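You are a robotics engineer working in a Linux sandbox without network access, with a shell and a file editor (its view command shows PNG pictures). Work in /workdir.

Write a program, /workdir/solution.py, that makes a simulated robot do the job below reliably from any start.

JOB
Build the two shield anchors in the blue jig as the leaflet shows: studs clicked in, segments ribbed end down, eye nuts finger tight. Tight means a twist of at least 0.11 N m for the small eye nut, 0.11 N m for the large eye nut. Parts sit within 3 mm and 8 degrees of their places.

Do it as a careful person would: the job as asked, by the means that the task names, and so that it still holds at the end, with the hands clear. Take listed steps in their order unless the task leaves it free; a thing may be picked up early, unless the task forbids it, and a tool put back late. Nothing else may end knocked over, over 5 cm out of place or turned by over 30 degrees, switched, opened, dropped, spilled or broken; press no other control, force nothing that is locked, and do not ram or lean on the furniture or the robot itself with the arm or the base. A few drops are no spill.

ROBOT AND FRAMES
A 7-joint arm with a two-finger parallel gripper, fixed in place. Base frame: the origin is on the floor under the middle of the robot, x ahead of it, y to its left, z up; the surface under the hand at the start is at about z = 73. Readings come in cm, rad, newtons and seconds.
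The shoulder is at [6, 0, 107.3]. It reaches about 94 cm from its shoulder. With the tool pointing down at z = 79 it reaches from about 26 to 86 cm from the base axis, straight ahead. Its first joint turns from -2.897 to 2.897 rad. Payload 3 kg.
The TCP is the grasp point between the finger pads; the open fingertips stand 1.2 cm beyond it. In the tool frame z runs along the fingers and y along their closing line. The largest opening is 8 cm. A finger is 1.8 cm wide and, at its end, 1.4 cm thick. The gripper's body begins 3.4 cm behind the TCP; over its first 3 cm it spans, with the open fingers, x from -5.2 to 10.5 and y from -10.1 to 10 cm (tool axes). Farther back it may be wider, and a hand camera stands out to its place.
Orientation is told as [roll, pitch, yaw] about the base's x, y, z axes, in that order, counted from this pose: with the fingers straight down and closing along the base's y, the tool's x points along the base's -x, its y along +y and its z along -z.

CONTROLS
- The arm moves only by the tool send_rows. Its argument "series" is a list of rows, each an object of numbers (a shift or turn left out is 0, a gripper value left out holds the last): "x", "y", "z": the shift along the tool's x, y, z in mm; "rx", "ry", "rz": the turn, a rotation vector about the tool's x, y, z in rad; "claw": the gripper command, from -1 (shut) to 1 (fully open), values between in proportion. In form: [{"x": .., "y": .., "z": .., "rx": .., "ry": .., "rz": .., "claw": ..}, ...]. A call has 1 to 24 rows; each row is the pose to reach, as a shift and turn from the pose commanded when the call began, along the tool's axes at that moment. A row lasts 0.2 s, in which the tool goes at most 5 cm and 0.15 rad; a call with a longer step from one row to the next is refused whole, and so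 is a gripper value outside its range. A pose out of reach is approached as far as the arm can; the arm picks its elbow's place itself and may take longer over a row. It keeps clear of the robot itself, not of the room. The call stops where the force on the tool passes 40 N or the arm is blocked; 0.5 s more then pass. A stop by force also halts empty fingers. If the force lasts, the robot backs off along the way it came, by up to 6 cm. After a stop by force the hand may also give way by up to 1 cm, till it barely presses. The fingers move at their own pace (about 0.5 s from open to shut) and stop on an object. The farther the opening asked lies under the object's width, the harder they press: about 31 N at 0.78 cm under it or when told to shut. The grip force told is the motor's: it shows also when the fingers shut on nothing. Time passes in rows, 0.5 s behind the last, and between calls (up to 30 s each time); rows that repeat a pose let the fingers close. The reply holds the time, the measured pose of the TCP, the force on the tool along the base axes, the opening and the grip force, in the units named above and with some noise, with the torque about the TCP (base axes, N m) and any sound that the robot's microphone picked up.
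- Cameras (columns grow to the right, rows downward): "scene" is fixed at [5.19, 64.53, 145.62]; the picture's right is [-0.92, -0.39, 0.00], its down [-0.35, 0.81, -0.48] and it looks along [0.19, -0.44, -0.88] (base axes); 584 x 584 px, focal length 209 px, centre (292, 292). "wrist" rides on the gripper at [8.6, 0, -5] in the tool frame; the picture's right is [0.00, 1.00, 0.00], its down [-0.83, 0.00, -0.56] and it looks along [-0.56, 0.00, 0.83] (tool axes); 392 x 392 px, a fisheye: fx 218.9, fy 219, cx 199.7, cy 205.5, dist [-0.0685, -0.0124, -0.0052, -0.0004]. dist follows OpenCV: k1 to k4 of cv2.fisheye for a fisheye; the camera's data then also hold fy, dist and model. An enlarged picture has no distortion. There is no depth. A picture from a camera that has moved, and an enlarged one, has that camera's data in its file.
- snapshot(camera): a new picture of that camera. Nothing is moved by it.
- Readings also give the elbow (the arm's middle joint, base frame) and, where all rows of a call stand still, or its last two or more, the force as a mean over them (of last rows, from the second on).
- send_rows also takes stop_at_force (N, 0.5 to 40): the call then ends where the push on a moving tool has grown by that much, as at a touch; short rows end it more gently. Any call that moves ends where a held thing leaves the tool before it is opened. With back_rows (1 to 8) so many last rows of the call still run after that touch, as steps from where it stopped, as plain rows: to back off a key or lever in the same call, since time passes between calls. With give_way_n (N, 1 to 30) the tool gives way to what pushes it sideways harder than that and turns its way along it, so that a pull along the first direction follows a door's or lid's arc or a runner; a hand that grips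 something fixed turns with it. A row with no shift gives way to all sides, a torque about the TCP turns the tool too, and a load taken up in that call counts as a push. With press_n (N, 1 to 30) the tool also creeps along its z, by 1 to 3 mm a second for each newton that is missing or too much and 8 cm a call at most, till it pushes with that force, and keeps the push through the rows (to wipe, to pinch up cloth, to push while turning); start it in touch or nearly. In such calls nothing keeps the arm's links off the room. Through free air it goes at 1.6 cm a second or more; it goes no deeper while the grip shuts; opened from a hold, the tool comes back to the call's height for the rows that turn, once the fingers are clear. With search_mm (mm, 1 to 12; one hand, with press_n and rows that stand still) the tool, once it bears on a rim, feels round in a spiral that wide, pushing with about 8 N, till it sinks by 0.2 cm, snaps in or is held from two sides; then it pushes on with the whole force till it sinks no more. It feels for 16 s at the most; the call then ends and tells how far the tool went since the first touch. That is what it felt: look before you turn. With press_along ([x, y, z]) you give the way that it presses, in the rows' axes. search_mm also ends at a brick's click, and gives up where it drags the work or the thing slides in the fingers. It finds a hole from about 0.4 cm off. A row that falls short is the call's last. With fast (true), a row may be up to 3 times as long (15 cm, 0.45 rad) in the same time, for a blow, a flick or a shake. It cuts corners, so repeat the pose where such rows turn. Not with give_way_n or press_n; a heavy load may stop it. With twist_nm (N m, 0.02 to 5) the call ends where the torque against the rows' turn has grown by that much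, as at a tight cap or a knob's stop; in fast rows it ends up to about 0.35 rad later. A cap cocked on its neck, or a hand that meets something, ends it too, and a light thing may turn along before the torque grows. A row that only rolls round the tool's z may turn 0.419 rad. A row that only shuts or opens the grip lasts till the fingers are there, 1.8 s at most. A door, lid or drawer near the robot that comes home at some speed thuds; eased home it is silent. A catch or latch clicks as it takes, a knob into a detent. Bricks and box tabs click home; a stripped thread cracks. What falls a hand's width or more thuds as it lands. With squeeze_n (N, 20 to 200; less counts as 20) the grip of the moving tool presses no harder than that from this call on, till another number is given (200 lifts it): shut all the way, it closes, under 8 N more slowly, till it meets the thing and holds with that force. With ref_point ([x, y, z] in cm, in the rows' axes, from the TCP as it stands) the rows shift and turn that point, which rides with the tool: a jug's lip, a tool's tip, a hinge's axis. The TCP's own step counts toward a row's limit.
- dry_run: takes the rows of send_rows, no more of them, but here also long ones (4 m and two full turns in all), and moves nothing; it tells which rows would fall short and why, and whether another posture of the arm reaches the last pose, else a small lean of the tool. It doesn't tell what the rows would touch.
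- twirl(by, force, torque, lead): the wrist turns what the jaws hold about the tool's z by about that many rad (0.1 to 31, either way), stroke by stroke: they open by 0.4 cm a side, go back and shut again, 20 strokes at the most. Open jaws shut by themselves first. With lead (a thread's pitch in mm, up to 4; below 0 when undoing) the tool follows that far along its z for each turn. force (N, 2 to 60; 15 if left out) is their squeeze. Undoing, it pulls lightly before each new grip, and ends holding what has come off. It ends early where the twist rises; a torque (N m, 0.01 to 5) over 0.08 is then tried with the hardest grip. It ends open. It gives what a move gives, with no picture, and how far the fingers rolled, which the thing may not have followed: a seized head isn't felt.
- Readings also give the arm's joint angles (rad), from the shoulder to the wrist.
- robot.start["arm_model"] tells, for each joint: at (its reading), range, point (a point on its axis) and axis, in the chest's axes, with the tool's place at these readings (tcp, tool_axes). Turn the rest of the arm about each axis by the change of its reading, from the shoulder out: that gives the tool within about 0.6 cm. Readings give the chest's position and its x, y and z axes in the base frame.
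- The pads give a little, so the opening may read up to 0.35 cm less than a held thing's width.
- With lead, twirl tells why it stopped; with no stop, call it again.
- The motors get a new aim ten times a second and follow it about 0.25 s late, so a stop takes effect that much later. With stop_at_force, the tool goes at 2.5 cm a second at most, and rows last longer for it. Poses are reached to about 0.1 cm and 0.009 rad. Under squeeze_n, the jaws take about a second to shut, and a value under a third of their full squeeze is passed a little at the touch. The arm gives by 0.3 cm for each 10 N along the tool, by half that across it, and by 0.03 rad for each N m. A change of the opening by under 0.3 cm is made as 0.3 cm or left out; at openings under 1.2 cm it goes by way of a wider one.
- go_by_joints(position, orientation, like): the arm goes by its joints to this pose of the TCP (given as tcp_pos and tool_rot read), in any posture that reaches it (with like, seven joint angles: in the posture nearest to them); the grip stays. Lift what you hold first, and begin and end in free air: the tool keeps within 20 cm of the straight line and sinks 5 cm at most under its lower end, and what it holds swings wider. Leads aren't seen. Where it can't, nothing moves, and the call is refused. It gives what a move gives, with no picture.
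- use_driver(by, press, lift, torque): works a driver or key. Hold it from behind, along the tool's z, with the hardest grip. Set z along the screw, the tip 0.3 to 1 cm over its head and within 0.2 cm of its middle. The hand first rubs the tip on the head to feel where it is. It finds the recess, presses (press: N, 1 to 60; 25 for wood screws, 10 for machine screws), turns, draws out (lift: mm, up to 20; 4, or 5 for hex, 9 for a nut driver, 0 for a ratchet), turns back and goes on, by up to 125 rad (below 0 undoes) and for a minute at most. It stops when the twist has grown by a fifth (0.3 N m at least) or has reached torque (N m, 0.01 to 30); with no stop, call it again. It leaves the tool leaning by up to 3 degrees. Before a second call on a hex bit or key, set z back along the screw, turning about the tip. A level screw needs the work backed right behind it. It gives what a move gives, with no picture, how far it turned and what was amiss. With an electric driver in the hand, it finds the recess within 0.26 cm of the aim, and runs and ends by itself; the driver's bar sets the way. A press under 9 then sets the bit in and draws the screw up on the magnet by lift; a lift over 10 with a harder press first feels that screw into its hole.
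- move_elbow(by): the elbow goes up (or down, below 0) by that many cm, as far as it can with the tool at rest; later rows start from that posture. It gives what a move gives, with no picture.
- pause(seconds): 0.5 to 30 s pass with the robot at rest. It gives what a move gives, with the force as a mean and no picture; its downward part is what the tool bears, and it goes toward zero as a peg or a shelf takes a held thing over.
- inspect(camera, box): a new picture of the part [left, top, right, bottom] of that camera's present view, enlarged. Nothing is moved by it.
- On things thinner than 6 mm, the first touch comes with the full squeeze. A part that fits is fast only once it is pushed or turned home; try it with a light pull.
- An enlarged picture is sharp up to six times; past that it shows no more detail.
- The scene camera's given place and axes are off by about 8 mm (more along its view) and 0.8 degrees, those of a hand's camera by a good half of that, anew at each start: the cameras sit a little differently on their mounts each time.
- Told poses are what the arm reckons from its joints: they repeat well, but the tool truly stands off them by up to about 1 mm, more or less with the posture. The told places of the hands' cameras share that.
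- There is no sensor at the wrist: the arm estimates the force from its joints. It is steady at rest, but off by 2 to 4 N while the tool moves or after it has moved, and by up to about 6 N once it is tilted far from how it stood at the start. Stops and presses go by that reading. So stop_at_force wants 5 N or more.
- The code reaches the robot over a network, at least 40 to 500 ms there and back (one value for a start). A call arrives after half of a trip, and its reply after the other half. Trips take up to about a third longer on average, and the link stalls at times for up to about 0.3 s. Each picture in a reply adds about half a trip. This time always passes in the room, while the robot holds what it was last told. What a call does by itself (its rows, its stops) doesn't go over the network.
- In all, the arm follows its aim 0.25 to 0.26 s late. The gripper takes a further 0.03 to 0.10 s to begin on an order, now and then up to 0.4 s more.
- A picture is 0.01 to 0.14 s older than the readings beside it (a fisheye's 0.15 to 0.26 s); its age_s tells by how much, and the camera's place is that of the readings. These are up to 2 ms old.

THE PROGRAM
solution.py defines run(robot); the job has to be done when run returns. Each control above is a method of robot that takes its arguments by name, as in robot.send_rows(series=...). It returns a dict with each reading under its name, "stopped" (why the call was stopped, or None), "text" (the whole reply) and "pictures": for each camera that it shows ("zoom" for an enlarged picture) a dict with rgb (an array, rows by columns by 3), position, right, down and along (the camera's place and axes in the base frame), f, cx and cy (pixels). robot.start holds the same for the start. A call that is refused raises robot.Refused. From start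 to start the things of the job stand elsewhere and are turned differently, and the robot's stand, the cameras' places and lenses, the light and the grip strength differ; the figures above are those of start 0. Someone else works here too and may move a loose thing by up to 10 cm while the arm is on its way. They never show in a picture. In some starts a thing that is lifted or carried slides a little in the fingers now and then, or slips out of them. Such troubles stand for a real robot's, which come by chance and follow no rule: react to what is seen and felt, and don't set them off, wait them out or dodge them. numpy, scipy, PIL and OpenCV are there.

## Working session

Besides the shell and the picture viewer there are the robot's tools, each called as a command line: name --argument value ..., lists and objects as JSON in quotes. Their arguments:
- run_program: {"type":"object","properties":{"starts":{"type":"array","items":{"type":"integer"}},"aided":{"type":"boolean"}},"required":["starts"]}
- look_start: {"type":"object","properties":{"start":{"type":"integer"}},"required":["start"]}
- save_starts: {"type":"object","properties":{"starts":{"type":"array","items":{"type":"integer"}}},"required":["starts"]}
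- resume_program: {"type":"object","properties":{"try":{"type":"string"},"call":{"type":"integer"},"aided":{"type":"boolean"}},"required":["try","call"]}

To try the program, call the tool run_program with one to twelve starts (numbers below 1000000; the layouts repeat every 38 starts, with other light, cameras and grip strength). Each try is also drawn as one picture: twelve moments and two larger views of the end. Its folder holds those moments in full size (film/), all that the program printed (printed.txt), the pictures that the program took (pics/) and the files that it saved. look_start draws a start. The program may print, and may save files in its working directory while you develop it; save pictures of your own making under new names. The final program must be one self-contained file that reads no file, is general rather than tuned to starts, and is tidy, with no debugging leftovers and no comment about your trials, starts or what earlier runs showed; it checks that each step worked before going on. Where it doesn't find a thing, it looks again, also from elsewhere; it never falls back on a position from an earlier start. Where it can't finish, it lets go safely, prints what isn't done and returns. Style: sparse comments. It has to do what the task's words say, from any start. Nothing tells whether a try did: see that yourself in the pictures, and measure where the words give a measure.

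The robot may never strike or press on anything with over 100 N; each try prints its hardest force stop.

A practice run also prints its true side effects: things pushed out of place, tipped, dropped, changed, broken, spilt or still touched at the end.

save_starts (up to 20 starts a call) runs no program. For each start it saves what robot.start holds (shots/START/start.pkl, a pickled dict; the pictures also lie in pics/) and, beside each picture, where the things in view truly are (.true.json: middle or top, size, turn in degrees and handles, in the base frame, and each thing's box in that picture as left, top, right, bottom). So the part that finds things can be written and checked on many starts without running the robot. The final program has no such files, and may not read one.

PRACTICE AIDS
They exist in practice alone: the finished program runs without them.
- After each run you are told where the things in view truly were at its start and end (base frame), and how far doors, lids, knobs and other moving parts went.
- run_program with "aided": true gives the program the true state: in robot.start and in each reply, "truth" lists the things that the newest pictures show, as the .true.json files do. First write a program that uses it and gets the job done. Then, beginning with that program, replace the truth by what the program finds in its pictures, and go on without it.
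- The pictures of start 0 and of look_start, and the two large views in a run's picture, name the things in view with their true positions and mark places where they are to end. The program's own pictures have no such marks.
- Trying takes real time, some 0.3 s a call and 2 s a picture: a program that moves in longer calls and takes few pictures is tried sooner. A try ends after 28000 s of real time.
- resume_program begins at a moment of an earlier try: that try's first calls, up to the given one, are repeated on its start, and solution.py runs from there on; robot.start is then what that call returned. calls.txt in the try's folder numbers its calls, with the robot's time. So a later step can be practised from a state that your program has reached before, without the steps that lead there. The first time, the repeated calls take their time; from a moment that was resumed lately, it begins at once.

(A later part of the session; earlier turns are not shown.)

```bash
cd /workdir && cat src/j_job.py
```

```text
# ---------------------------------------------------------------- handling parts

class Handler:
    """Picks loose parts up, carries them and lets them go."""

    def __init__(self, bench):
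        self.bench, self.arm = bench, bench.arm
        self.failed = []

    def doubt(self, part, why):
        """Strikes the part off the known ones, so that it is looked for anew."""
        self.bench.loose.remove(part)
        self.bench.refuted.append(part)
        return Lost(f"the {part.shape.name} {why}", part.middle)

    def review(self, part, pictures):
        """Looks at a loose part once more and notes its pose."""
        bench = self.bench
        pictures.append(self.arm.look(part.middle, part.shape.reach + 0.7))
        others, spread = bench.around(part.middle, part), rest_spread(part)
        seen = search([part], pictures[-1:], grid((0.6, 0.6, 0), 0.12), spread, others)
        if seen.score < SEEN:
            seen = best_of([seen, settle(part, pictures, others)])
        if seen.score < STILL_THERE:
            raise self.doubt(part, "has moved")
        if len(pictures) < 3:
            rivals = [search([rival], pictures[-1:], grid((0.36, 0.36, 0), 0.12), spread, others)
                      for rival in lookalikes(seen)]
            seen = max([seen, *rivals], key=lambda body: body.score + 0.05 * (body is seen))
        both = fit(seen, pictures, spread, others)
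        bench.loose.remove(part)
        bench.loose.append(levelled(both if both.score > seen.score - 0.12 else seen, bench.fixed))
        return bench.loose[-1]

    def seize(self, plan):
        """False if the part proves to lie otherwise than the plan took it to."""
        arm, bench, part = self.arm, self.bench, plan.part
        grasp, goal, pictures = part.pose.inv() @ plan.station.pose, plan.station.pose, []
        self.failed.append(plan.grasp)
        bench.travel(plan.station.hover, plan.station.q)
        arm.grip(8)
        for stage in range(3):
            if stage == 1:
                arm.move(goal.shifted(max(4, part.points[:, 2].max() + 2.2 - goal.p[2]) * EZ), 10)
            elif stage == 2:
                arm.grip(plan.opening)
                if arm.move(goal.shifted(2 * EZ), stop_at_force=10):
                    arm.trim()
                    arm.move(goal.shifted(-0.25 * plan.low * EZ), 1, stop_at_force=7)
            part = self.review(part, pictures)
            goal = part.pose @ grasp
            goal.p[2] = max(goal.p[2], plan.floor)
            if not near(goal, plan.station.pose, 0.6, 0.2):
                return False
        if arm.tool.p[2] > goal.p[2] + 0.4:
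            return False
        if not near(goal, arm.tool, 0.2, 0.07) and not plan.low:
            arm.trim()
            arm.move(goal, 1, stop_at_force=7)
        arm.grip(0, squeeze_n=plan.squeeze)
        if abs(arm.opening - plan.grasp.width + 0.05) > 0.4:
            arm.grip(plan.opening)
            raise self.doubt(part, "wasn't gripped")
        bench.loose.remove(part)
        bench.held = centred(Body(part.shape, arm.tool.inv() @ part.pose), plan.grasp.pose.p)
        return True

    def pick(self, plan):
        if self.seize(plan):
            self.arm.move(self.arm.aim.shifted(3 * EZ), 4)
            self.bench.rise()
            self.check_held()
        return bool(self.bench.held)

    def check_held(self):
        """Measures how the held part sits in the fingers."""
        arm, bench = self.arm, self.bench
        bench.check_hold()
        shape = bench.held.shape
        picture = arm.look(arm.tool(bench.held.middle), shape.reach + 0.6)
        tool = picture.fingers.pose
        guess = Body(shape, tool @ bench.held.pose)
        others = bench.around(guess.middle)
        steady = fit(guess, [picture], (0.05, 0.05, 0.03, 0.012, 0.015, 0.02), others, 0.2, tool.R)
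        swung = [guess.turned(a * DEG * tool.R[:, 1], tool(0.5 * EZ)) for a in range(-32, 33, 4)]
        slid = search(swung, [picture], grid((1.2, 0, 1.2), 0.12) @ tool.R.T, (0.3, 0.05, 0.3, 0.02, 0.1, 0.03),
                      others, tool.R)
        seen = slid if slid.score > steady.score + 0.04 + 0.08 * min(norm(slid.middle - guess.middle), 1) else steady
        if seen.score > STILL_THERE:
            bench.held = Body(shape, tool.inv() @ seen.pose, seen.score)

    def carry(self, targets):
        """Carries the held part to above one of the target poses, and returns that one."""
        bench = self.bench
        for _ in range(3):
            station = bench.planner.put(bench.held, targets)
            if station:
                bench.travel(station.hover, station.q)
                self.check_held()
                if near(self.tool_for(targets[station.index]), station.pose, 1.0, 0.15):
                    return targets[station.index]
        raise Lost(f"the {bench.held.shape.name} has turned in the fingers", self.arm.tool.p)

    def tool_for(self, target, height=0.0):
        return target.shifted(height * EZ) @ self.bench.held.pose.inv()

    def slant(self):
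        return (self.arm.tool @ self.bench.held.pose).z * (1, 1, 0)

    def height_over(self, target):
        self.bench.check_hold()
        return self.arm.tool(self.bench.held.pose.p)[2] - target.p[2]

    def bring(self, target, height):
        """Brings the held part down through free air to exactly that height over the target."""
        self.arm.move(self.tool_for(target, height + 1.4), 8)
        self.check_held()
        for above in (0.6, 0):
            self.arm.trim()
            self.arm.move(self.tool_for(target, height + above), 1.5)

    def lower(self, target, height=-0.3, speed=1.0):
        """Lowers the held part until it bears on something, and tells its height over the target."""
        self.bench.check_hold()
        self.arm.trim()
        self.arm.move(self.tool_for(target, height), speed, stop_at_force=7)
        return self.height_over(target)

    def press(self, target, force, **options):
        arm = self.arm
        arm.rows([arm.aim] * 5, press_n=force, press_along=(-arm.aim.R[2]).tolist(), **options)
        return self.height_over(target)

    def let_go(self):
        """Opens the fingers, draws them clear, and returns the part as it was left."""
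        arm, bench = self.arm, self.bench
        part, bench.held = Body(bench.held.shape, arm.tool @ bench.held.pose), None
        arm.grip(arm.opening + (0.7 if part.shape.kind == "segment" else 1.6))
        arm.move(arm.aim @ BACK_OFF, 6)
        bench.rise()
        return part

    def parkings(self, shape):
        """Sets of free places for a part; one that lies doesn't point away from the robot."""
        spots = list(self.bench.planner.free_spots(3))
        return [[pose.shifted(spot) for spot in spots for pose in poses
                 if pose.z @ heading(self.arm.kin.bearing(spot)) < 0.4] for poses in lay_downs(shape)]

    def park(self):
        """Puts the held part down at a free place, at a slant if it can't be held level there."""
        bench = self.bench
        shape = bench.held.shape
        slanted = [resting(shape, tool_axes(yaw * DEG, lean * DEG) @ bench.held.pose.R).shifted(spot)
                   for spot in bench.planner.free_spots(3) for yaw in range(0, 360, 30) for lean in (0, -15, 15)]
        for targets in (self.parkings(shape)[0], slanted):
            if bench.planner.put(bench.held, targets):
                return self.set_down(targets)
        raise Stuck(f"there is no place for the {shape.name}")

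    def set_down(self, targets):
        target = self.carry(targets)
        self.bring(target, 0.8)
        self.lay(target)

    def drag(self, shift):
        arm = self.arm
        arm.move(arm.aim.shifted(0.5 * EZ), 2)
        arm.move(arm.aim.shifted(shift), stop_at_force=10)
        self.lay(arm.tool.shifted(-0.5 * EZ) @ self.bench.held.pose)

    def lay(self, target):
        self.lower(target)
        self.bench.loose.append(Body(self.let_go().shape, target))


# ---------------------------------------------------------------- building the anchors

class Builder(Handler):
    TRIES = 12
    SNUG, TIGHT = 0.3, 0.45
    WRIST_END = 1.2

    def __init__(self, bench):
        super().__init__(bench)
        self.scout = Scout(bench)
        self.tight = []

    def build(self):
        self.scout.find_jig()
        self.scout.complete()
        for kind in PARTS[0]:
            self.make_room()
            for parts in PARTS:
                for _ in range(3 if kind == "segment" else 1):
                    self.mount(parts[kind])
                if kind == "eye nut":
                    self.tighten(self.bench.built[-1])

    def top_of(self, size, kind):
        shape = PARTS[size][kind]
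        return seats(self.bench.frame, shape)[0].p[2] + shape.height

    def free_seats(self, shape):
        taken = [body.middle for body in self.bench.built if body.shape is shape]
        return [seat for seat in seats(self.bench.frame, shape)
                if all(norm(seat(shape.middle) - middle) > 1 for middle in taken)]

    def targets(self, shape):
        """The poses at which the hand leaves a part."""
        free = self.free_seats(shape)
        z = {"band": self.top_of(shape.size, "segment") - 1.6,
             "eye nut": self.top_of(shape.size, "stud") - 0.7}.get(shape.kind, free[0].p[2])
        return [Pose((*seat.p[:2], z), seat.R) for seat in free]

    def make_room(self):
        """Moves aside the parts that the anchors would come to hem in."""
        bench = self.bench
        anchors = [Body(parts[kind], seats(bench.frame, parts[kind])[0])
                   for parts in PARTS for kind in ("stud", "washer")]
        nuts = [Body(PARTS[0]["eye nut"], seat) for seat in seats(bench.frame, PARTS[0]["eye nut"])[:12:2]]

        def hemmed(part):
            later = anchors + nuts * (part.shape is PARTS[1]["eye nut"])
            plan = bench.planner_with([*later, part]).plan(part)
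            return not plan or plan.cost > 4

        for _ in range(self.TRIES):
            close = [part for part in bench.loose if norm(part.middle - bench.frame.p) < 20]
            try:
                if not self.shift([part for part in close if part.shape.kind != "stud" and hemmed(part)]):
                    return
            except Lost as loss:
                self.recover(loss)

    def shift(self, parts):
        """Tries to move one of the parts, or else one that is in its way, to a handier place."""
        return any(way(part) for way in (self.lift_away, self.clear_around, self.drag_away) for part in parts)

    def lift_away(self, part):
        planner = self.bench.planner
        for targets in self.parkings(part.shape) if planner.plan(part) else []:
            plan = planner.plan(part, targets, CARRY, self.failed)
            if plan:
                if self.pick(plan):
                    self.set_down(targets)
                    self.failed.pop()
                return True
        return False

    def clear_around(self, part):
        bench = self.bench
        others = [other for other in bench.loose if 0 < norm(other.middle - part.middle) < 14]
        others.sort(key=lambda other: norm(other.middle - part.middle) - 2 * other.middle[2])
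        return bench.planner_with([*bench.built, part]).plan(part) and any(map(self.lift_away, others))

    def drag_away(self, part):
        bench = self.bench
        plan = bench.planner.plan(part, None, DRAG, self.failed)
        others = [other for other in bench.loose + bench.built if other is not part]
        for shift in bench.planner_with(others).drags(plan) if plan else []:
            moved = Body(part.shape, part.pose.shifted(shift))
            if bench.planner_with([*others, moved]).plan(moved):
                if self.seize(plan):
                    self.drag(shift)
                return True
        return False

    def mount(self, shape):
        bench = self.bench
        self.failed.clear()
        for _ in range(self.TRIES):
            if bench.missing()[shape] and self.lodged(shape):
                return
            if not any(part.shape is shape for part in bench.loose):
                self.scout.complete()
            parts = [part for part in bench.loose if part.shape is shape]
            if not parts:
                raise Stuck(f"a {shape.name} wasn't found")
            plans = [bench.planner.plan(part, self.targets(shape), FIT, self.failed) for part in parts]
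            plan = min(filter(None, plans), key=lambda plan: (plan.part.pose.z[2] > 0.7, plan.cost), default=None)
            try:
                if not plan and not self.shift(parts):
                    raise self.doubt(parts[0], "can't be gripped where it lies")
                if plan and self.pick(plan):
                    self.offer(shape)
                    part = self.let_go()
                    if self.confirm(part):
                        return
                    raise Lost(f"the {shape.name} isn't in its place", part.middle)
            except Lost as loss:
                self.recover(loss)
        raise Stuck(f"the {shape.name} couldn't be fitted")

    def recover(self, loss):
        arm, bench = self.arm, self.bench
        message, place = loss.args
        print(message)
        if bench.held and not arm.empty:
            try:
                return self.park()
            except Lost as error:
                if not arm.empty:
                    raise Stuck(message) from error
                place = arm.tool.p
        bench.held = None
        bench.rise()
        arm.grip(8)
        self.scout.search_near(place)

    def offer(self, shape):
        """Inserts the held part. Where it catches, the aim goes to the side that was held up, or else round about."""
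        nudge = np.zeros(3)
        for attempt in range(6):
            target = self.carry(self.targets(shape))
            if self.insert(shape, target.shifted(nudge)):
                return
            if norm(self.slant()) > 0.07:
                nudge = 0.7 * nudge - 0.08 * unit(self.slant())
            else:
                nudge = 0.1 * heading(2.4 * attempt)
        raise Lost(f"the {shape.name} didn't go on", target.p)

    def insert(self, shape, target):
        arm = self.arm
        cup, tip = self.bench.frame.p[2] + CUP_TOP - target.p[2], self.top_of(shape.size, "stud") - target.p[2]
        if shape.kind == "stud":
            self.bring(target, cup + 0.3)
            arm.sounds.clear()
            if self.lower(target) < 0.7 or self.press(target, 10) < 1.1:
                for force in (18, 24, 30, 30):
                    if not arm.heard("snap"):
                        self.press(target, force)
            return arm.heard("snap")
        if shape.kind == "segment":
            self.bring(target.shifted(0.7 * target.R[:, 0]), cup + 1.2)
            arm.move(self.tool_for(target, cup + 0.4), 3)
            if self.lower(target) > cup - 0.3:
                self.press(target, 8, search_mm=3)
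            return self.sunk(target, cup - 0.3)
        if shape.kind == "band":
            self.bring(target, tip + 0.2)
            self.lower(target, 1.9, 2)
            if self.lower(target, 0, 0.6) > 1:
                self.press(target, 8, search_mm=6)
            if self.sunk(target, 1.3) and self.lower(target, -0.6) > 0:
                self.press(target, 15)
            return self.sunk(target, 0.6)
        mouth = tip - (0.9 if shape.kind == "ferrule" else 0)
        self.bring(target, mouth + 0.25)
        self.lower(target, mouth - (0.9 if shape.kind == "eye nut" else 0.55), 0.6)
        if not self.sunk(target, mouth - 0.3):
            return False
        if shape.kind != "eye nut" and self.lower(target) > 0.25:
            self.press(target, 15)
        return True

    def sunk(self, target, height):
        self.check_held()
        return self.height_over(target) < height and norm(self.slant()) < 0.12

    def observe(self, part, aside=0):
        """A picture of a part's place in the jig, from its outer side if it is a segment."""
        arm = self.arm
        view = -part.pose.R[:, 0] if part.shape.kind == "segment" else heading(self.bench.kin.bearing(part.middle))
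        yaw = np.arctan2(view[1], view[0]) + aside * DEG
        self.bench.go([arm.viewpoint(part.middle, 22, tool_axes(yaw + turn * DEG, lean * DEG))
                       for lean in (8, -5) for turn in (0, -25, 25, -50, 50)])
        arm.grip(8)
        return arm.look(part.middle, part.shape.reach + (4 if aside else 2))

    def lodged(self, shape):
        """Looks for a lost part on its anchor. True if it is in its place; if it hangs there, it is noted as loose."""
        bench = self.bench
        for seat in self.free_seats(shape)[:3 if shape.kind == "segment" else 1]:
            home = Body(shape, seat)
            pictures, others = [self.observe(home, aside) for aside in (-30, 30)], bench.around(home.middle)
            tilts = {"stud": (3, 6), "segment": (4, 9)}.get(shape.kind, (12, 26))
            guesses = [home.turned(tilt * DEG * heading(k * np.pi / 4)) for tilt in tilts for k in range(8)]
            guesses += [home.turned(a * DEG * EZ) for a in range(0, 180 if shape.kind == "eye nut" else 1, 10)]
            guesses += lookalikes(home)
            seen = search(guesses, pictures, grid((0.75, 0.75, 3), 0.15) + 2.85 * EZ, (0.3, 0.3, 0.3, 0.1, 0.1, 0.2), others)
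            log('  lodged',shape.name,'%.2f'%seen.score,(seen.middle-home.middle).round(2),vs(seen)); dump('lodged',pictures[-1],[seen],others)
            if seen.score > SEEN and looks_right(seen, pictures, others, self.scout.warmth):
                if shape.kind != "stud" and seen.pose.z[2] > 0.99 and self.confirm(seen):
                    return True
                bench.loose.append(seen)
                break
        return False

    def gauge(self, stud):
        """Measures a fitted stud from all sides, and corrects the jig's place by it."""
        arm, bench, sights = self.arm, self.bench, []
        above = Pose((*stud.pose.p[:2], bench.frame.p[2] + SAFE_HEIGHT + 1.5), tool_axes(arm.kin.bearing(stud.pose.p)))
        for yaw in (-90, 0, 90, 180):
            if bench.go([above.turned(rot(yaw * DEG * EZ))]):
                arm.grip(8)
                sights.append(search([stud], [arm.look(stud.middle + 4 * EZ, 2.8)], grid((0.5, 0.5, 0), 0.05),
                                     (0.3, 0.3, 0.01, 0.002, 0.002, 0.1), bench.fixed[:1]))
        log('  gauge',*[f'{bench.frame.R.T@(s.pose.p-stud.pose.p)}{s.score:.2f}' for s in sights])
        if not sights or np.median([sight.score for sight in sights]) < STILL_THERE:
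            return False
        offset = np.mean([sight.pose.p - stud.pose.p for sight in sights], 0)
        bench.built.append(Body(stud.shape, stud.pose.shifted(offset)))
        bench.frame = bench.fixed[0].pose = bench.frame.shifted(offset / len(bench.built))
        return True

    def confirm(self, part):
        """Checks by eye that the part sits in its place."""
        bench, shape = self.bench, part.shape
        seat = min(self.free_seats(shape), key=lambda seat: norm(rotvec(seat.R @ part.pose.R.T)))
        home = Body(shape, seat.shifted(0.9 * EZ * (shape.kind == "eye nut")))
        if shape.kind == "stud":
            return self.gauge(home)
        turns = np.arange(0, 180, 8) if shape.kind == "eye nut" else [0]
        seen = search([home.turned(a * DEG * EZ) for a in turns], [self.observe(home)], grid((0.2, 0.2, 1.5), 0.1),
                      (0.06, 0.06, 0.3, 0.04, 0.04, 0.1), bench.around(home.middle))
        placed = seen.score > STILL_THERE and norm(seen.middle - home.middle) < 0.55
        if placed:
            bench.built.append(seen)
        return placed

    def roll(self, angle, feed=0.0, step=0.4, **options):
        count = int(abs(angle) / step) + 1
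        parts = np.arange(1, count + 1) / count
        return self.arm.rows([self.arm.aim @ Pose(part * feed * EZ, rot(part * angle * EZ)) for part in parts], **options)

    def see_nut(self, nut):
        picture = self.arm.look(nut.middle, nut.shape.reach + 0.5)
        guesses = [nut.turned(a * DEG * EZ) for a in range(0, 180, 6)]
        seen = search(guesses, [picture], grid((0.1, 0.1, 0.8), 0.1), (0.04, 0.04, 0.3, 0.01, 0.01, 0.2))
        if seen.score < STILL_THERE:
            raise Stuck(f"the {nut.shape.name} isn't on its stud")
        yaw = np.arctan2(seen.pose.R[1, 0], seen.pose.R[0, 0])
        return Body(nut.shape, Pose((*nut.pose.p[:2], seen.pose.p[2]), rot(yaw * EZ)), seen.score)

    def tighten(self, nut):
        """Screws the nut down half a turn at a time, until it has withstood the twist twice running."""
        arm, bench, shape = self.arm, self.bench, nut.shape
        seat = seats(bench.frame, shape)[0]
        nut = Body(shape, Pose((*seat.p[:2], nut.pose.p[2]), seat.R))
        grasp = Pose(6.1 * shape.unit * EZ, TOOL_DOWN)
        start = Pose(nut.pose(grasp.p), tool_axes(bench.kin.bearing(seat.p)))
        bench.go([start.shifted(5 * EZ)])
        arm.move(start.shifted(1.2 * EZ), 6, opening=8)
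        arm.trim()
        arm.move(start, 4)
        stops = 0
        for _ in range(24):
            nut = self.see_nut(nut)
            lag = rotvec(arm.tool.R.T @ (nut.pose @ grasp).R)[2]
            stroke = (self.WRIST_END - arm.q[6] - lag - 1) % np.pi + 1
            self.roll(self.WRIST_END - stroke - arm.q[6])
            arm.grip(0, squeeze_n=200 if stops else 20)
            width = arm.opening
            if abs(width - 1.6 * shape.unit) > 0.4:
                stops = 0
            elif stops:
                self.roll(0.7, step=0.08, twist_nm=self.TIGHT)
                stops = 2 * (arm.stopped_by("torque") or arm.opening > width + 0.3)
            else:
                self.roll(stroke, shape.pitch * stroke / (2 * np.pi), twist_nm=self.SNUG)
                stops = int(arm.stopped_by("torque"))
            arm.grip(8)
            if stops == 2:
                break
        seated = self.see_nut(nut).pose.p[2] < seat.p[2] + 0.3
        arm.move(arm.aim.shifted(8 * EZ))
        if stops < 2 or not seated:
            raise Stuck(f"the {shape.name} couldn't be screwed home")
        self.tight.append(shape)

    def withdraw(self):
        """Puts down whatever is still held and raises the hand."""
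        with contextlib.suppress(Lost, Stuck, self.arm.robot.Refused):
            if self.bench.held:
                self.park()
            self.bench.rise()
            self.scout.put_eye(self.bench.frame((0, -12, 42)))

    def undone(self):
        names = [shape.name for shape in self.bench.missing().elements()] + [part.shape.name for part in self.bench.loose]
        return [f"{name} not fitted" for name in names] + [f"{parts['eye nut'].name} not tight" for parts in PARTS
                                                           if parts["eye nut"] not in self.tight]


def run(robot):
    builder = Builder(Bench(Arm(robot)))
    try:
        builder.build()
    except (Stuck, robot.Refused) as error:
        print(f"Stopped: {error}.")
    builder.withdraw()
    print("Not done: " + "; ".join(builder.undone()) if builder.undone() else "Both anchors are built and tight.")
```

```bash
cd /workdir && cat src/e_arm.py src/h_bench.py src/i_scout.py src/y.py src/xdev.py src/zres.py
```

```text
# ---------------------------------------------------------------- the robot

class Arm:
    def __init__(self, robot):
        self.robot, self.kin = robot, Kinematics(robot.start)
        self.sounds, self.slipped = [], False
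        self.read(robot.start)
        self.aim = self.tool
        self.lens = Picture(robot.start["pictures"]["wrist"])
        self.told_mount, self.looks = self.tool.inv() @ self.lens.told, 1
        self.mount = Pose()

    def read(self, reply):
        self.reply = reply
        self.tool = Pose(reply["tcp_pos"], Rotation.from_euler("xyz", reply["tool_rot"]).as_matrix() @ TOOL_DOWN)
        self.q = np.array(reply["joint angles"])
        self.opening = reply["gripper_width"]
        self.force = np.array(reply["wrist_force"])
        self.sounds += [line for line in reply["text"].splitlines() if line.startswith("heard")]
        self.slipped |= self.stopped_by("left the tool")
        return reply

    def stopped_by(self, cause):
        return cause in (self.reply["stopped"] or "")

    @property
    def empty(self):
        return self.slipped or self.opening < 0.4

    def heard(self, sound):
        return any(sound in line for line in self.sounds)

    @property
    def camera(self):
        return self.told_mount @ self.mount

    def rows(self, poses, opening=None, **options):
        """Sends the poses as rows; false if the tool was stopped or fell short."""
        series = []
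        for pose in poses:
            step = self.aim.inv() @ pose
            series.append(dict(zip(("x", "y", "z", "rx", "ry", "rz"), map(float, [*10 * step.p, *rotvec(step.R)]))))
            if opening is not None:
                series[-1]["claw"] = float(np.clip(opening / 4 - 1, -1, 1))
        reply = self.read(self.robot.send_rows(series=series, **options))
        done = not reply["stopped"] and "out of reach" not in reply["text"]
        self.aim = poses[-1] if done and "press_n" not in options else self.tool
        return done

    def move(self, goal, speed=15.0, **options):
        while True:
            turn = norm(rotvec(goal.R @ self.aim.R.T))
            count = int(max(norm(goal.p - self.aim.p) / (0.2 * speed), turn / 0.13)) + 1
            done = self.rows([self.aim.toward(goal, (k + 1) / count) for k in range(min(count, 24))], **options)
            if count <= 24 or not done:
                return done

    def trim(self):
        """Takes the present lag behind the commanded pose as lasting, as it does on a way that goes on."""
        self.aim = self.tool

    def grip(self, opening, **options):
        self.rows([self.aim], opening, **options)
        self.slipped = False

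    def swing(self, goal, q):
        with warnings.catch_warnings():
            warnings.filterwarnings("ignore", "Gimbal lock")
            angles = Rotation.from_matrix(goal.R @ TOOL_DOWN).as_euler("xyz")
        reply = self.read(self.robot.go_by_joints(position=goal.p.tolist(), orientation=angles.tolist(),
                                                  like=q.tolist()))
        self.aim = self.tool if reply["stopped"] else goal
        return not reply["stopped"]

    def viewpoint(self, target, distance, R, above=0.0):
        """The tool pose with axes R whose camera sees the target that angle above its middle."""
        return Pose(target - R @ self.camera(distance * rot(above * EX) @ EZ), R)

    def look(self, centre, radius):
        self.lens.pose = self.tool @ self.camera
        across = turn_onto(EZ, centre - self.lens.pose.p)
        pixels = self.lens.pixels(centre + radius * heading(np.arange(8) * np.pi / 4) @ across.T)
        middle = np.clip((pixels.min(0) + pixels.max(0)) / 2, 35, self.lens.size - 35)
        half = np.clip(np.ptp(pixels, axis=0).max() / 2, 33, min(*middle, *self.lens.size - middle))
        reply = self.robot.inspect(camera="wrist", box=[*map(float, middle - half), *map(float, middle + half)])
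        picture = Picture(reply["pictures"]["zoom"], self.mount)
        self.looks += 1
        self.told_mount = self.told_mount.toward(self.tool.inv() @ picture.told, 1 / self.looks)
        picture.fingers = Body(Hand(self.opening), picture.told @ self.told_mount.inv())
        return picture


# ---------------------------------------------------------------- the bench

class Lost(Exception):
    """A part isn't as it should be; carries a message and the place to look at."""


class Stuck(Exception):
    """The job can't go on."""


class Bench:
    """What is known about the things on the table, and the arm's ways among them."""

    def __init__(self, arm):
        self.arm, self.kin = arm, arm.kin
        self.frame = Pose((55, 0, TABLE_Z), rot(-90 * DEG * EZ))
        self.fixed, self.loose, self.built, self.refuted = [], [], [], []
        self.held = None
        self.planned = None, None

    @property
    def bodies(self):
        return self.fixed + self.loose + self.built

    def planner_with(self, parts):
        return Planner(self.kin, self.frame, self.fixed + parts)

    @property
    def planner(self):
        state = [self.frame, *self.bodies]
        if self.planned[0] != state:
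            self.planned = state, self.planner_with(self.loose + self.built)
        return self.planned[1]

    @property
    def load(self):
        points = Hand(self.arm.opening).points
        return np.r_[points, self.held.points[::3]] if self.held else points

    def around(self, point, but=None):
        return [body for body in self.bodies if body is not but and body.shape.kind not in ("leaflet", "chest")
                and norm(body.middle - point) < body.shape.reach + 9]

    def missing(self):
        """How many parts of each shape are unaccounted for."""
        needed = {shape: 3 if kind == "segment" else 1 for parts in PARTS for kind, shape in parts.items()}
        return collections.Counter(needed) - collections.Counter(body.shape for body in self.loose + self.built)

    def rise(self, extra=0):
        arm = self.arm
        for inward in (0, 0.4):
            lack = self.frame.p[2] + SAFE_HEIGHT + extra - arm.aim(self.load)[:, 2].min()
            way = lack * (EZ - inward * heading(self.kin.bearing(arm.aim.p)))
            if lack < 0.5 or arm.move(arm.aim.shifted(way)) or arm.reply["stopped"]:
                return

    def travel(self, goal, q):
        for extra in (0, 8):
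            self.rise(extra)
            postures = self.planner.route(self.arm.q, q, self.load)
            if all(self.leg(start, end, goal if end is q else None) for start, end in zip(postures, postures[1:])):
                return
        raise Stuck(f"the arm was stopped on its way: {self.arm.reply['stopped']}")

    def leg(self, start, end, goal=None):
        self.check_hold()
        change = np.abs(end - start).max()
        if change < 2:
            try:
                arrived = self.arm.swing(goal or self.kin.pose(end), end)
                self.check_hold()
                return arrived
            except self.arm.robot.Refused as refusal:
                if change < 0.3:
                    raise Stuck(f"the arm found no way: {refusal}") from refusal
        return self.leg(start, (start + end) / 2) and self.leg((start + end) / 2, end, goal)

    def go(self, poses):
        """Goes to the first of the poses that is in easy reach."""
        q, strain = self.kin.postures(poses)
        costs = strain + 0.25 * np.arange(len(poses)) + self.planner.palm_costs(poses)
        k = np.where(self.planner.links_clear(q), costs, np.inf).argmin()
        if np.isfinite(costs[k]):
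            self.travel(poses[k], q[k])
        return np.isfinite(costs[k])

    def check_hold(self):
        if self.held and self.arm.empty:
            raise Lost(f"the {self.held.shape.name} slipped out", self.arm.tool.p)


# ---------------------------------------------------------------- looking around

class Scout:
    """Finds the jig, the furniture and the loose parts with the wrist camera."""
    JIG_VIEWS = ((0, -25, 24, 0), (0, 15, 27, 10), (-70, -10, 24, 0), (70, -10, 24, 0), (150, -25, 26, 0),
                 (0, 0, 20, 0))
    EYES = [(x, -8, 42) for x in (-28, -8, 12, 32)]
    TILES = [(x, y, 2) for x in (-33, -9, 15, 39) for y in (-12, 15)]

    def __init__(self, bench):
        self.bench, self.arm, self.kin = bench, bench.arm, bench.kin
        self.boards, self.warmth = [], 0.0

    def put_eye(self, eye):
        bearing = self.kin.bearing(eye)
        eye = eye + heading(bearing) * (np.clip(self.kin.radius(eye), 35, 62) - self.kin.radius(eye))
        axes = [tool_axes(bearing, lean * DEG) for lean in (-10, 0, 10)]
        return self.bench.go([self.arm.viewpoint(eye - back * heading(bearing), 0, R) for back in (0, 10) for R in axes])

    def tour(self, eyes, sights):
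        """Pictures of each sight, a centre and a radius, from the eyes nearest to it."""
        pictures = [[] for _ in sights]
        for eye in sorted(eyes, key=lambda eye: norm(eye - self.arm.tool.p)):
            near = [k for k, (centre, _) in enumerate(sights)
                    if norm(eye - centre) < np.sort(norm(eyes - centre))[1] + 4]
            if near and self.put_eye(eye):
                for k in near:
                    pictures[k].append(self.arm.look(*sights[k]))
        return pictures

    def spot_jig(self):
        arm = self.arm
        pictures = [Picture(data) for data in arm.robot.start["pictures"].values()]
        for bearing in (0, 45, 90, -45, -90, 0):
            jig = spot_jig(pictures, self.kin)
            if jig:
                axes = [tool_axes(self.kin.bearing(jig.middle), lean * DEG) for lean in (-15, -5, 5)]
                self.bench.go([arm.viewpoint(jig.middle, 40, R) for R in axes])
                jig = spot_jig([arm.look(jig.middle, 17)], self.kin)
                if jig:
                    yield jig
            self.put_eye(self.kin.shoulder + 40 * heading(bearing * DEG) + 12 * EZ)
            pictures = [Picture(arm.robot.snapshot(camera="wrist")["pictures"]["wrist"])]

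    def find_jig(self):
        """Measures the jig, and with it how the camera sits on the hand."""
        arm, bench = self.arm, self.bench
        for jig in self.spot_jig():
            bench.frame, bench.fixed = jig.pose, [jig]
            of_fingers, of_jig = [], []
            for opening in (3, 8):
                arm.grip(opening)
                of_fingers += [(arm.look(arm.tool(side * (opening / 2 + 0.5) * EY), 1.8), arm.opening)
                               for side in (-1, 1)]
            ends = jig.pose([(-7.5, 0, 2.5), (7.5, 0, 2.5)])
            for yaw, lean, distance, above in self.JIG_VIEWS:
                axes = [tool_axes(self.kin.bearing(jig.middle) + yaw * DEG, (lean + more) * DEG) for more in (0, 10, 20)]
                if bench.go([arm.viewpoint(jig.pose(5 * EZ), distance, R, above * DEG) for R in axes]):
                    of_jig += [arm.look(end, 5.5) for end in ends]
            for x in (26, -22):
                if self.put_eye(jig.pose((x, -8, 36))):
                    of_jig += [arm.look(end, 5.5) for end in ends]
            for picture, _ in of_fingers:
                picture.fingers.pose = picture.told @ arm.told_mount.inv()
            mount, jig = calibrate(jig, of_jig, of_fingers)
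            if jig.score > 0.3:
                arm.mount, bench.frame, bench.fixed = mount, jig.pose, [jig]
                return
        raise Stuck("the jig wasn't found")

    def find_chest(self):
        arm, frame, pictures = self.arm, self.bench.frame, []
        corner = frame(np.add(CHEST_CORNER, (-6, 7, 0)))
        for eye in frame([(-26, -10, 46), (-34, -20, 46), (-20, 0, 48)]):
            yaw = np.arctan2(*(corner - eye)[1::-1])
            if self.bench.go([arm.viewpoint(eye, 0, tool_axes(yaw, lean * DEG)) for lean in (10, 0, 20)]):
                pictures.append(arm.look(corner, 14))
        return find_chest(frame, pictures)

    def survey(self, shift, limit):
        """Takes stock of the whole table anew."""
        bench, frame = self.bench, self.bench.frame
        eyes = frame(np.add(self.EYES, shift))
        sights = [((0, 28, 13), 30), *[(tile, 15) for tile in self.TILES]]
        chest = bench.fixed[-1] if bench.fixed[-1].shape is CHEST else self.find_chest()
        of_leaflet, *tiles = self.tour(eyes, [(frame(centre), radius) for centre, radius in sights])
        tiles = sum(tiles, [])
        self.warmth = np.median([np.median(tile.tones[..., 1:].sum(-1)) for tile in tiles])
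        self.boards = find_boards(frame, tiles)
        bench.fixed = [Body(JIG, frame), *self.boards, find_leaflet(frame, of_leaflet), chest]
        bench.loose = []
        self.collect(tiles, eyes, floor_grid(frame, BENCH_X, BENCH_Y, 0.5), limit)

    def search_near(self, place):
        frame = Pose((*place[:2], self.bench.frame.p[2]), rot(self.kin.bearing(place) * EZ))
        eyes = frame([(-14, -9, 38), (-14, 9, 38)])
        x, y, _ = self.bench.frame.local(place)
        xs, ys = np.clip((x - 17, x + 17), *BENCH_X), np.clip((y - 17, y + 17), *BENCH_Y)
        self.collect(self.tour(eyes, [(frame(2 * EZ), 16)])[0], eyes, floor_grid(self.bench.frame, xs, ys, 0.5), 0.5)

    def complete(self):
        """Surveys the table from changing places while a part is missing."""
        for shift, limit in (((0, 0, 0), 0.7), ((4, 12, -2), 0.4), ((-2, -8, -4), 0.25)):
            if self.bench.missing():
                self.survey(shift, limit)

    def collect(self, pictures, eyes, cells, limit):
        """Looks closely wherever the pictures show something, and takes note of the missing parts among it."""
        bench, known = self.bench, list(self.bench.loose)
        for picture in pictures:
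            picture.blank([*bench.bodies, picture.fingers])
        homes = [Body(shape, pose) for shape in bench.missing() for pose in home_places(self.boards[shape.size], shape)
                 if norm(cells - pose.p).min() < 3]
        sites = list(itertools.islice(busy_places(pictures, cells, limit), 30))
        sights = [(site + 2 * EZ, 8) for site in sites]
        for home in homes:
            if all(norm(home.middle - centre) > 4 for centre, _ in sights):
                sights.append((home.middle, 7))
        views, found = self.tour(eyes, sights), []

        def note(body, close_ups, bonus):
            support = slide(body, close_ups, grid((0.1, 0.1, 0), 0.1), 0.1, bench.fixed[:3]).score
            doubts = sum(old.shape is body.shape and norm(old.middle - body.middle) < 1 for old in bench.refuted)
            score = (body.score + support) / 2 - 0.08 * doubts
            if score > SEEN and looks_right(body, close_ups, bench.fixed[:3], self.warmth):
                found.append(Body(body.shape, body.pose, score + bonus))
                choose(SURE)

        def choose(least):
            bench.loose = list(known)
            for body in sorted(found, key=lambda body: -body.score - 0.03 * body.shape.reach):
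                if body.score > least and bench.missing()[body.shape]:
                    if not any(overlap(body, other) for other in bench.loose + bench.built):
                        bench.loose.append(levelled(body, bench.fixed))

        for home in homes:
            close_ups = views[np.argmin([norm(home.middle - centre) for centre, _ in sights])]
            body = search([home], close_ups, grid((0.3, 0.3, 0), 0.1), rest_spread(home), bench.fixed[:3])
            note(body, close_ups, 0.12)
        for oddness, (site, close_ups) in itertools.product(range(3), zip(sites, views)):
            others = bench.around(site)
            for picture in close_ups if bench.missing() else []:
                picture.blank(others)
            spots = bench.frame.local(site) + grid((5.1, 5.1, 0), 0.3)
            on_table = np.all(spots[:, :2] == np.clip(spots[:, :2], *np.transpose([BENCH_X, BENCH_Y])), 1)
            spots = ground(bench.fixed, bench.frame(spots[on_table]))
            if oddness == 2:
                spots = np.concatenate([spots - drop * EZ for drop in (0, 0.9, 1.8)])
                spots = spots[spots[:, 2] > bench.frame.p[2] - 0.1]
            guesses = [guess for shape in bench.missing() for guess in sightings(shape, oddness, close_ups, spots, 2)]
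            for guess in sorted(guesses, key=lambda guess: -guess.score)[:8]:
                if guess.score > 0.3 and not any(overlap(guess, part) for part in bench.loose if part.score > 0.75):
                    body = settle(guess, close_ups, others)
                    if not any(overlap(body, other) for other in bench.fixed):
                        note(body, close_ups, 0.04 - 0.03 * oddness)
        choose(SEEN)
def pack(bs): return [(b.shape.kind,getattr(b.shape,'size',BOARDS.index(b.shape) if b.shape in BOARDS else None),b.pose.p,b.pose.R,b.score) for b in bs]
def hook(cls,name):
    def deco(f):
        old=getattr(cls,name); setattr(cls,name,lambda *a,**k:f(old,*a,**k))
    return deco
def vs(b):
    T=[t for t in truth_bodies(DEBUG['truth'] or []) if t.shape is b.shape]
    if not T: return ''
    t=min(T,key=lambda t:norm(t.middle-b.middle)); return f"err{(b.middle-t.middle).round(2)} tilt {angle_between(b.pose.z,EZ)/DEG:.0f}/{angle_between(t.pose.z,EZ)/DEG:.0f}"
@hook(Arm,'look')
def _(old,self,c,r):
    p=old(self,c,r); DEBUG.setdefault('looks',[]).append(dict(n=DEBUG['n'],c=c,r=r,w=self.opening)); p.n=DEBUG['n']; DEBUG['pic']=p; return p
_lr=looks_right
def looks_right(body,pictures,others,w):
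    ok=_lr(body,pictures,others,w); c=[c for c in (p.colour(body,others) for p in pictures) if c]; s=''
    if DEBUG['T']:
        tr=min(DEBUG['T'],key=lambda t:norm(t.middle-body.middle)); d=norm(tr.middle-body.middle); s=('TRUE' if tr.shape is body.shape and d<.4 else 'false '+tr.shape.name)+' %.2f'%d
    with open('cands.txt','a') as f: print([p.n for p in pictures],body.shape.name,'%.2f vote %.2f'%(body.score,getattr(body,'vote',0)),(np.mean(c,0)-[0,w]).round(2) if c else '',ok,s,body.middle.round(1),file=f)
    return ok
_settle=settle
def settle(g,*a):
    b=_settle(g,*a); b.vote=g.score; DEBUG['settles']=DEBUG.get('settles',0)+1; return b
_search=search
def search(*a,**k):
    DEBUG['found']=_search(*a,**k); return DEBUG['found']
@hook(Scout,'collect')
def _(old,self,*a):
    b=self.bench; m=b.missing(); old(self,*a); a=self.arm
    if len(m)>11: log('fixed',[(x.shape.kind,b.frame.local(x.pose.p).round(1).tolist(),round(float(x.score),2)) for x in b.fixed[1:]])
    log('collect: missing',[k.name for k in b.missing()],'cpu',round(time.process_time()),'settles',DEBUG.get('settles'),'wrong',[(x.shape.name,round(float(x.score),2)) for x in b.loose if DEBUG['T'] and len(m)>11 and not any(t.shape is x.shape and norm(t.middle-x.middle)<.5 for t in DEBUG['T'])],[(x.shape.name,round(float(x.score),2),x.middle.round(1).tolist(),round(angle_between(x.pose.z,EZ)/DEG)) for x in b.loose if m[x.shape]] if len(m)<4 else '')
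    pickle.dump(dict(truth=a.robot.start.get('truth'),fixed=pack(b.fixed),loose=pack(b.loose),built=pack(b.built),mount=(a.mount.p,a.mount.R),warmth=self.warmth,tm=(a.told_mount.p,a.told_mount.R),looks=DEBUG['looks']),open(f"survey_{DEBUG['n']:04d}.pkl",'wb'))
@hook(Handler,'review')
def _(old,self,part,pictures):
    try: b=old(self,part,pictures); log('  review %.2f %.2f'%(DEBUG['found'].score,b.score),(b.middle-part.middle).round(2),vs(b)); dump('rev',pictures[-1],[b]); return b
    except Lost: log('  review LOST %.2f'%DEBUG['found'].score,vs(part)); dump('lost',pictures[-1],[DEBUG['found']]); raise
@hook(Handler,'seize')
def _(old,self,plan):
    log('pick',plan.part.shape.name,self.bench.frame.local(plan.part.middle).round(1),'cost %.1f open %.1f low %d lean %.0f'%(plan.cost,plan.opening,plan.low,angle_between(plan.station.pose.z,-EZ)/DEG)); r=old(self,plan)
    if not r: log('  REPLAN')
    return r
@hook(Handler,'check_held')
def _(old,self):
    h=self.bench.held; old(self); g=self.bench.held; b=Body(g.shape,DEBUG['pic'].fingers.pose@g.pose,g.score)
    log('  held w%.2f %.2f (wide %.2f)'%(self.arm.opening,g.score*(g is not h),DEBUG['found'].score),(g.middle-h.middle).round(2),(rotvec(g.pose.R@h.pose.R.T)/DEG).round(),vs(b)); dump('held',DEBUG['pic'],[b])
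for nm in('lower','press'):
    @hook(Handler,nm)
    def _(old,self,*a,**k):
        e=self.bench.frame.R.T@(self.arm.tool(self.bench.held.pose.p)-a[0].p); h=old(self,*a,**k); log('  '+old.__name__,'%.2f'%h,'from',e.round(2),'to',(self.bench.frame.R.T@(self.arm.tool(self.bench.held.pose.p)-a[0].p))[:2].round(2),self.arm.force.round(),(self.arm.reply['stopped'] or '')[:50],self.arm.sounds[-1:]); return h
@hook(Builder,'confirm')
def _(old,self,part):
    r=old(self,part); b=DEBUG['found']; log('  confirm',r,'%.2f'%b.score,self.bench.frame.local(b.pose.p).round(2),vs(b)); dump('conf',DEBUG['pic'],[b],self.bench.around(b.middle)); return r
@hook(Builder,'see_nut')
def _(old,self,nut):
    try: return old(self,nut)
    finally: b=DEBUG['found']; log('  nut %.2f'%b.score,self.bench.frame.local(b.pose.p).round(2),vs(b)); dump('nut',DEBUG['pic'],[b])
@hook(Builder,'roll')
def _(old,self,*a,**k):
    q=self.arm.q[6]; r=old(self,*a,**k)
    if 'twist_nm' in k: log('  roll %.2f of %.2f'%(self.arm.q[6]-q,a[0]),'w',self.arm.opening,'M',self.arm.reply['moment'][2],self.arm.force.round(),(self.arm.reply['stopped'] or '')[:50])
    return r
@hook(Builder,'recover')
def _(old,self,loss): log('RECOVER',loss.args[0]); return old(self,loss)
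@hook(Handler,'set_down')
def _(old,self,t): log('  SETDOWN'); return old(self,t)
@hook(Handler,'drag')
def _(old,self,t): log('  DRAG',t); return old(self,t)
@hook(Builder,'sunk')
def _(old,self,t,h):
    r=old(self,t,h); log('  sunk',r,'%.2f'%(self.height_over(t)-h),(self.bench.frame.R.T@self.slant()).round(2)); return r
@hook(Builder,'mount')
def _(old,self,shape):
    b=self.bench; a=self.arm
    pickle.dump(dict(truth=DEBUG['truth'],fixed=pack(b.fixed),loose=pack(b.loose),built=pack(b.built),mount=(a.mount.p,a.mount.R),warmth=self.scout.warmth,tm=(a.told_mount.p,a.told_mount.R),looks=DEBUG.get('looks',[])),open(f"survey_{DEBUG['n']:04d}m.pkl",'wb'))
    return old(self,shape)
_run=run
def run(robot):
    import resource
    t0=time.time(); robot=Dev(robot); DEBUG['T']=truth_bodies(robot.start.get('truth') or []); _run(robot)
    print('real',round(time.time()-t0),'cpu',round(time.process_time()),'MB',resource.getrusage(0).ru_maxrss//1024)

# ---- development harness
import pickle,time,os,sys
np.set_printoptions(precision=3,suppress=True,linewidth=200)
DEBUG={'n':0,'truth':None,'k':0}
def log(*a):
    with open('log.txt','a') as f: print(f"[{DEBUG['n']}]",*a,file=f)
class Dev:
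    def __init__(s,robot):
        s.r=robot; s.start=robot.start; s.Refused=robot.Refused; DEBUG['truth']=robot.start.get('truth')
    def __getattr__(s,name):
        def f(**a):
            DEBUG['n']+=1
            r=getattr(s.r,name)(**a)
            if r.get('truth'): DEBUG['truth']=r['truth']
            if name not in('inspect','snapshot'):
                with open('texts.txt','a') as o:
                    b={k:v for k,v in a.items() if k!='series'}
                    if 'series' in a: b['rows']=len(a['series']); b['last']={k:round(v,3) for k,v in a['series'][-1].items()}
                    print('#',DEBUG['n'],name,b,'\n'+r['text'],file=o)
            return r
        return f
def draw(p,bodies,edges=False,others=(),z=1,text=''):
    im=cv2.resize(p.rgb[...,::-1].copy(),None,fx=z,fy=z,interpolation=cv2.INTER_CUBIC)
    if edges: im[p.gaps.min(0)==0]=(255,0,0)
    for b in bodies:
        P,T=p.outline(b,[o for o in others if o is not b])
        for u in np.round((p.pixels(P[p.shows(P)])+.5)*z-.5).astype(int): im[u[1],u[0]]=(0,255,0)
    im=im[::-1,::-1].copy(); cv2.putText(im,text,(3,14),0,.45,(0,255,255),1); return im
def dump(tag,p,bodies,others=()):
    os.makedirs('d',exist_ok=True); DEBUG['k']+=1
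    cv2.imwrite(f"d/{DEBUG['n']:04d}_{DEBUG['k']:03d}_{tag}.png",draw(p,bodies,others=others,text=f"{DEBUG['n']} {tag} "+' '.join('%.2f'%b.score for b in bodies[:3])))
KINDS={'shield segment':'segment','spring band':'band','shield ferrule':'ferrule','shield washer':'washer','cone stud':'stud','eye nut':'eye nut'}
def truth_bodies(T):
    out=[]
    for t in T:
        sz,_,k=t['name'].partition(' ')
        if k not in KINDS: continue
        s=PARTS[SIZES.index(sz)][KINDS[k]]
        R=rot(t['yaw']*DEG*EZ)@rot(t['tilt']*DEG*EX)
        if s.kind=='segment': R=R@rot(np.pi/2*EZ)
        out.append(Body(s,Pose(np.array(t['centre'])-R@s.middle,R)))
    return out
def brief(r):
    skip=('t:','tcp_pos','tool_rot','wrist_force','moment','gripper_width','grip_force','joint','elbow','chest')
    return f"p{np.array(r['tcp_pos'])} F{np.round(r['wrist_force'],1)} M{np.round(r['moment'],2)} w{r['gripper_width']} g{r['grip_force']} | "+' / '.join(l for l in r['text'].split('\n') if l and not l.startswith(skip))
def restore(robot,name,k=-1):
    import glob
    d=pickle.load(open(sorted(glob.glob(f'/workdir/runs/{name}/survey*.pkl'))[k],'rb'))
    now=robot.start; robot=Dev(robot); robot.start=pickle.load(open(f"/workdir/shots/{int(name.split('start')[1])%38}/start.pkl",'rb'))
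    a=Arm(robot); a.read(now); a.aim=a.tool; a.mount=Pose(*d['mount']); a.told_mount=Pose(*d['tm']); a.looks=100
    S=lambda k,z:{'jig':JIG,'leaflet':LEAFLET,'chest':CHEST}.get(k) or (BOARDS[z] if k=='board' else PARTS[z][k])
    un=lambda L:[Body(S(k,z),Pose(p,R),s) for k,z,p,R,s in L]
    b=Bench(a); b.fixed=un(d['fixed']); b.loose=un(d['loose']); b.built=un(d['built']); b.frame=b.fixed[0].pose
    B=Builder(b); B.scout.boards=b.fixed[1:3]; B.scout.warmth=d.get('warmth',0); DEBUG['T']=[]
    return B,b,a
```

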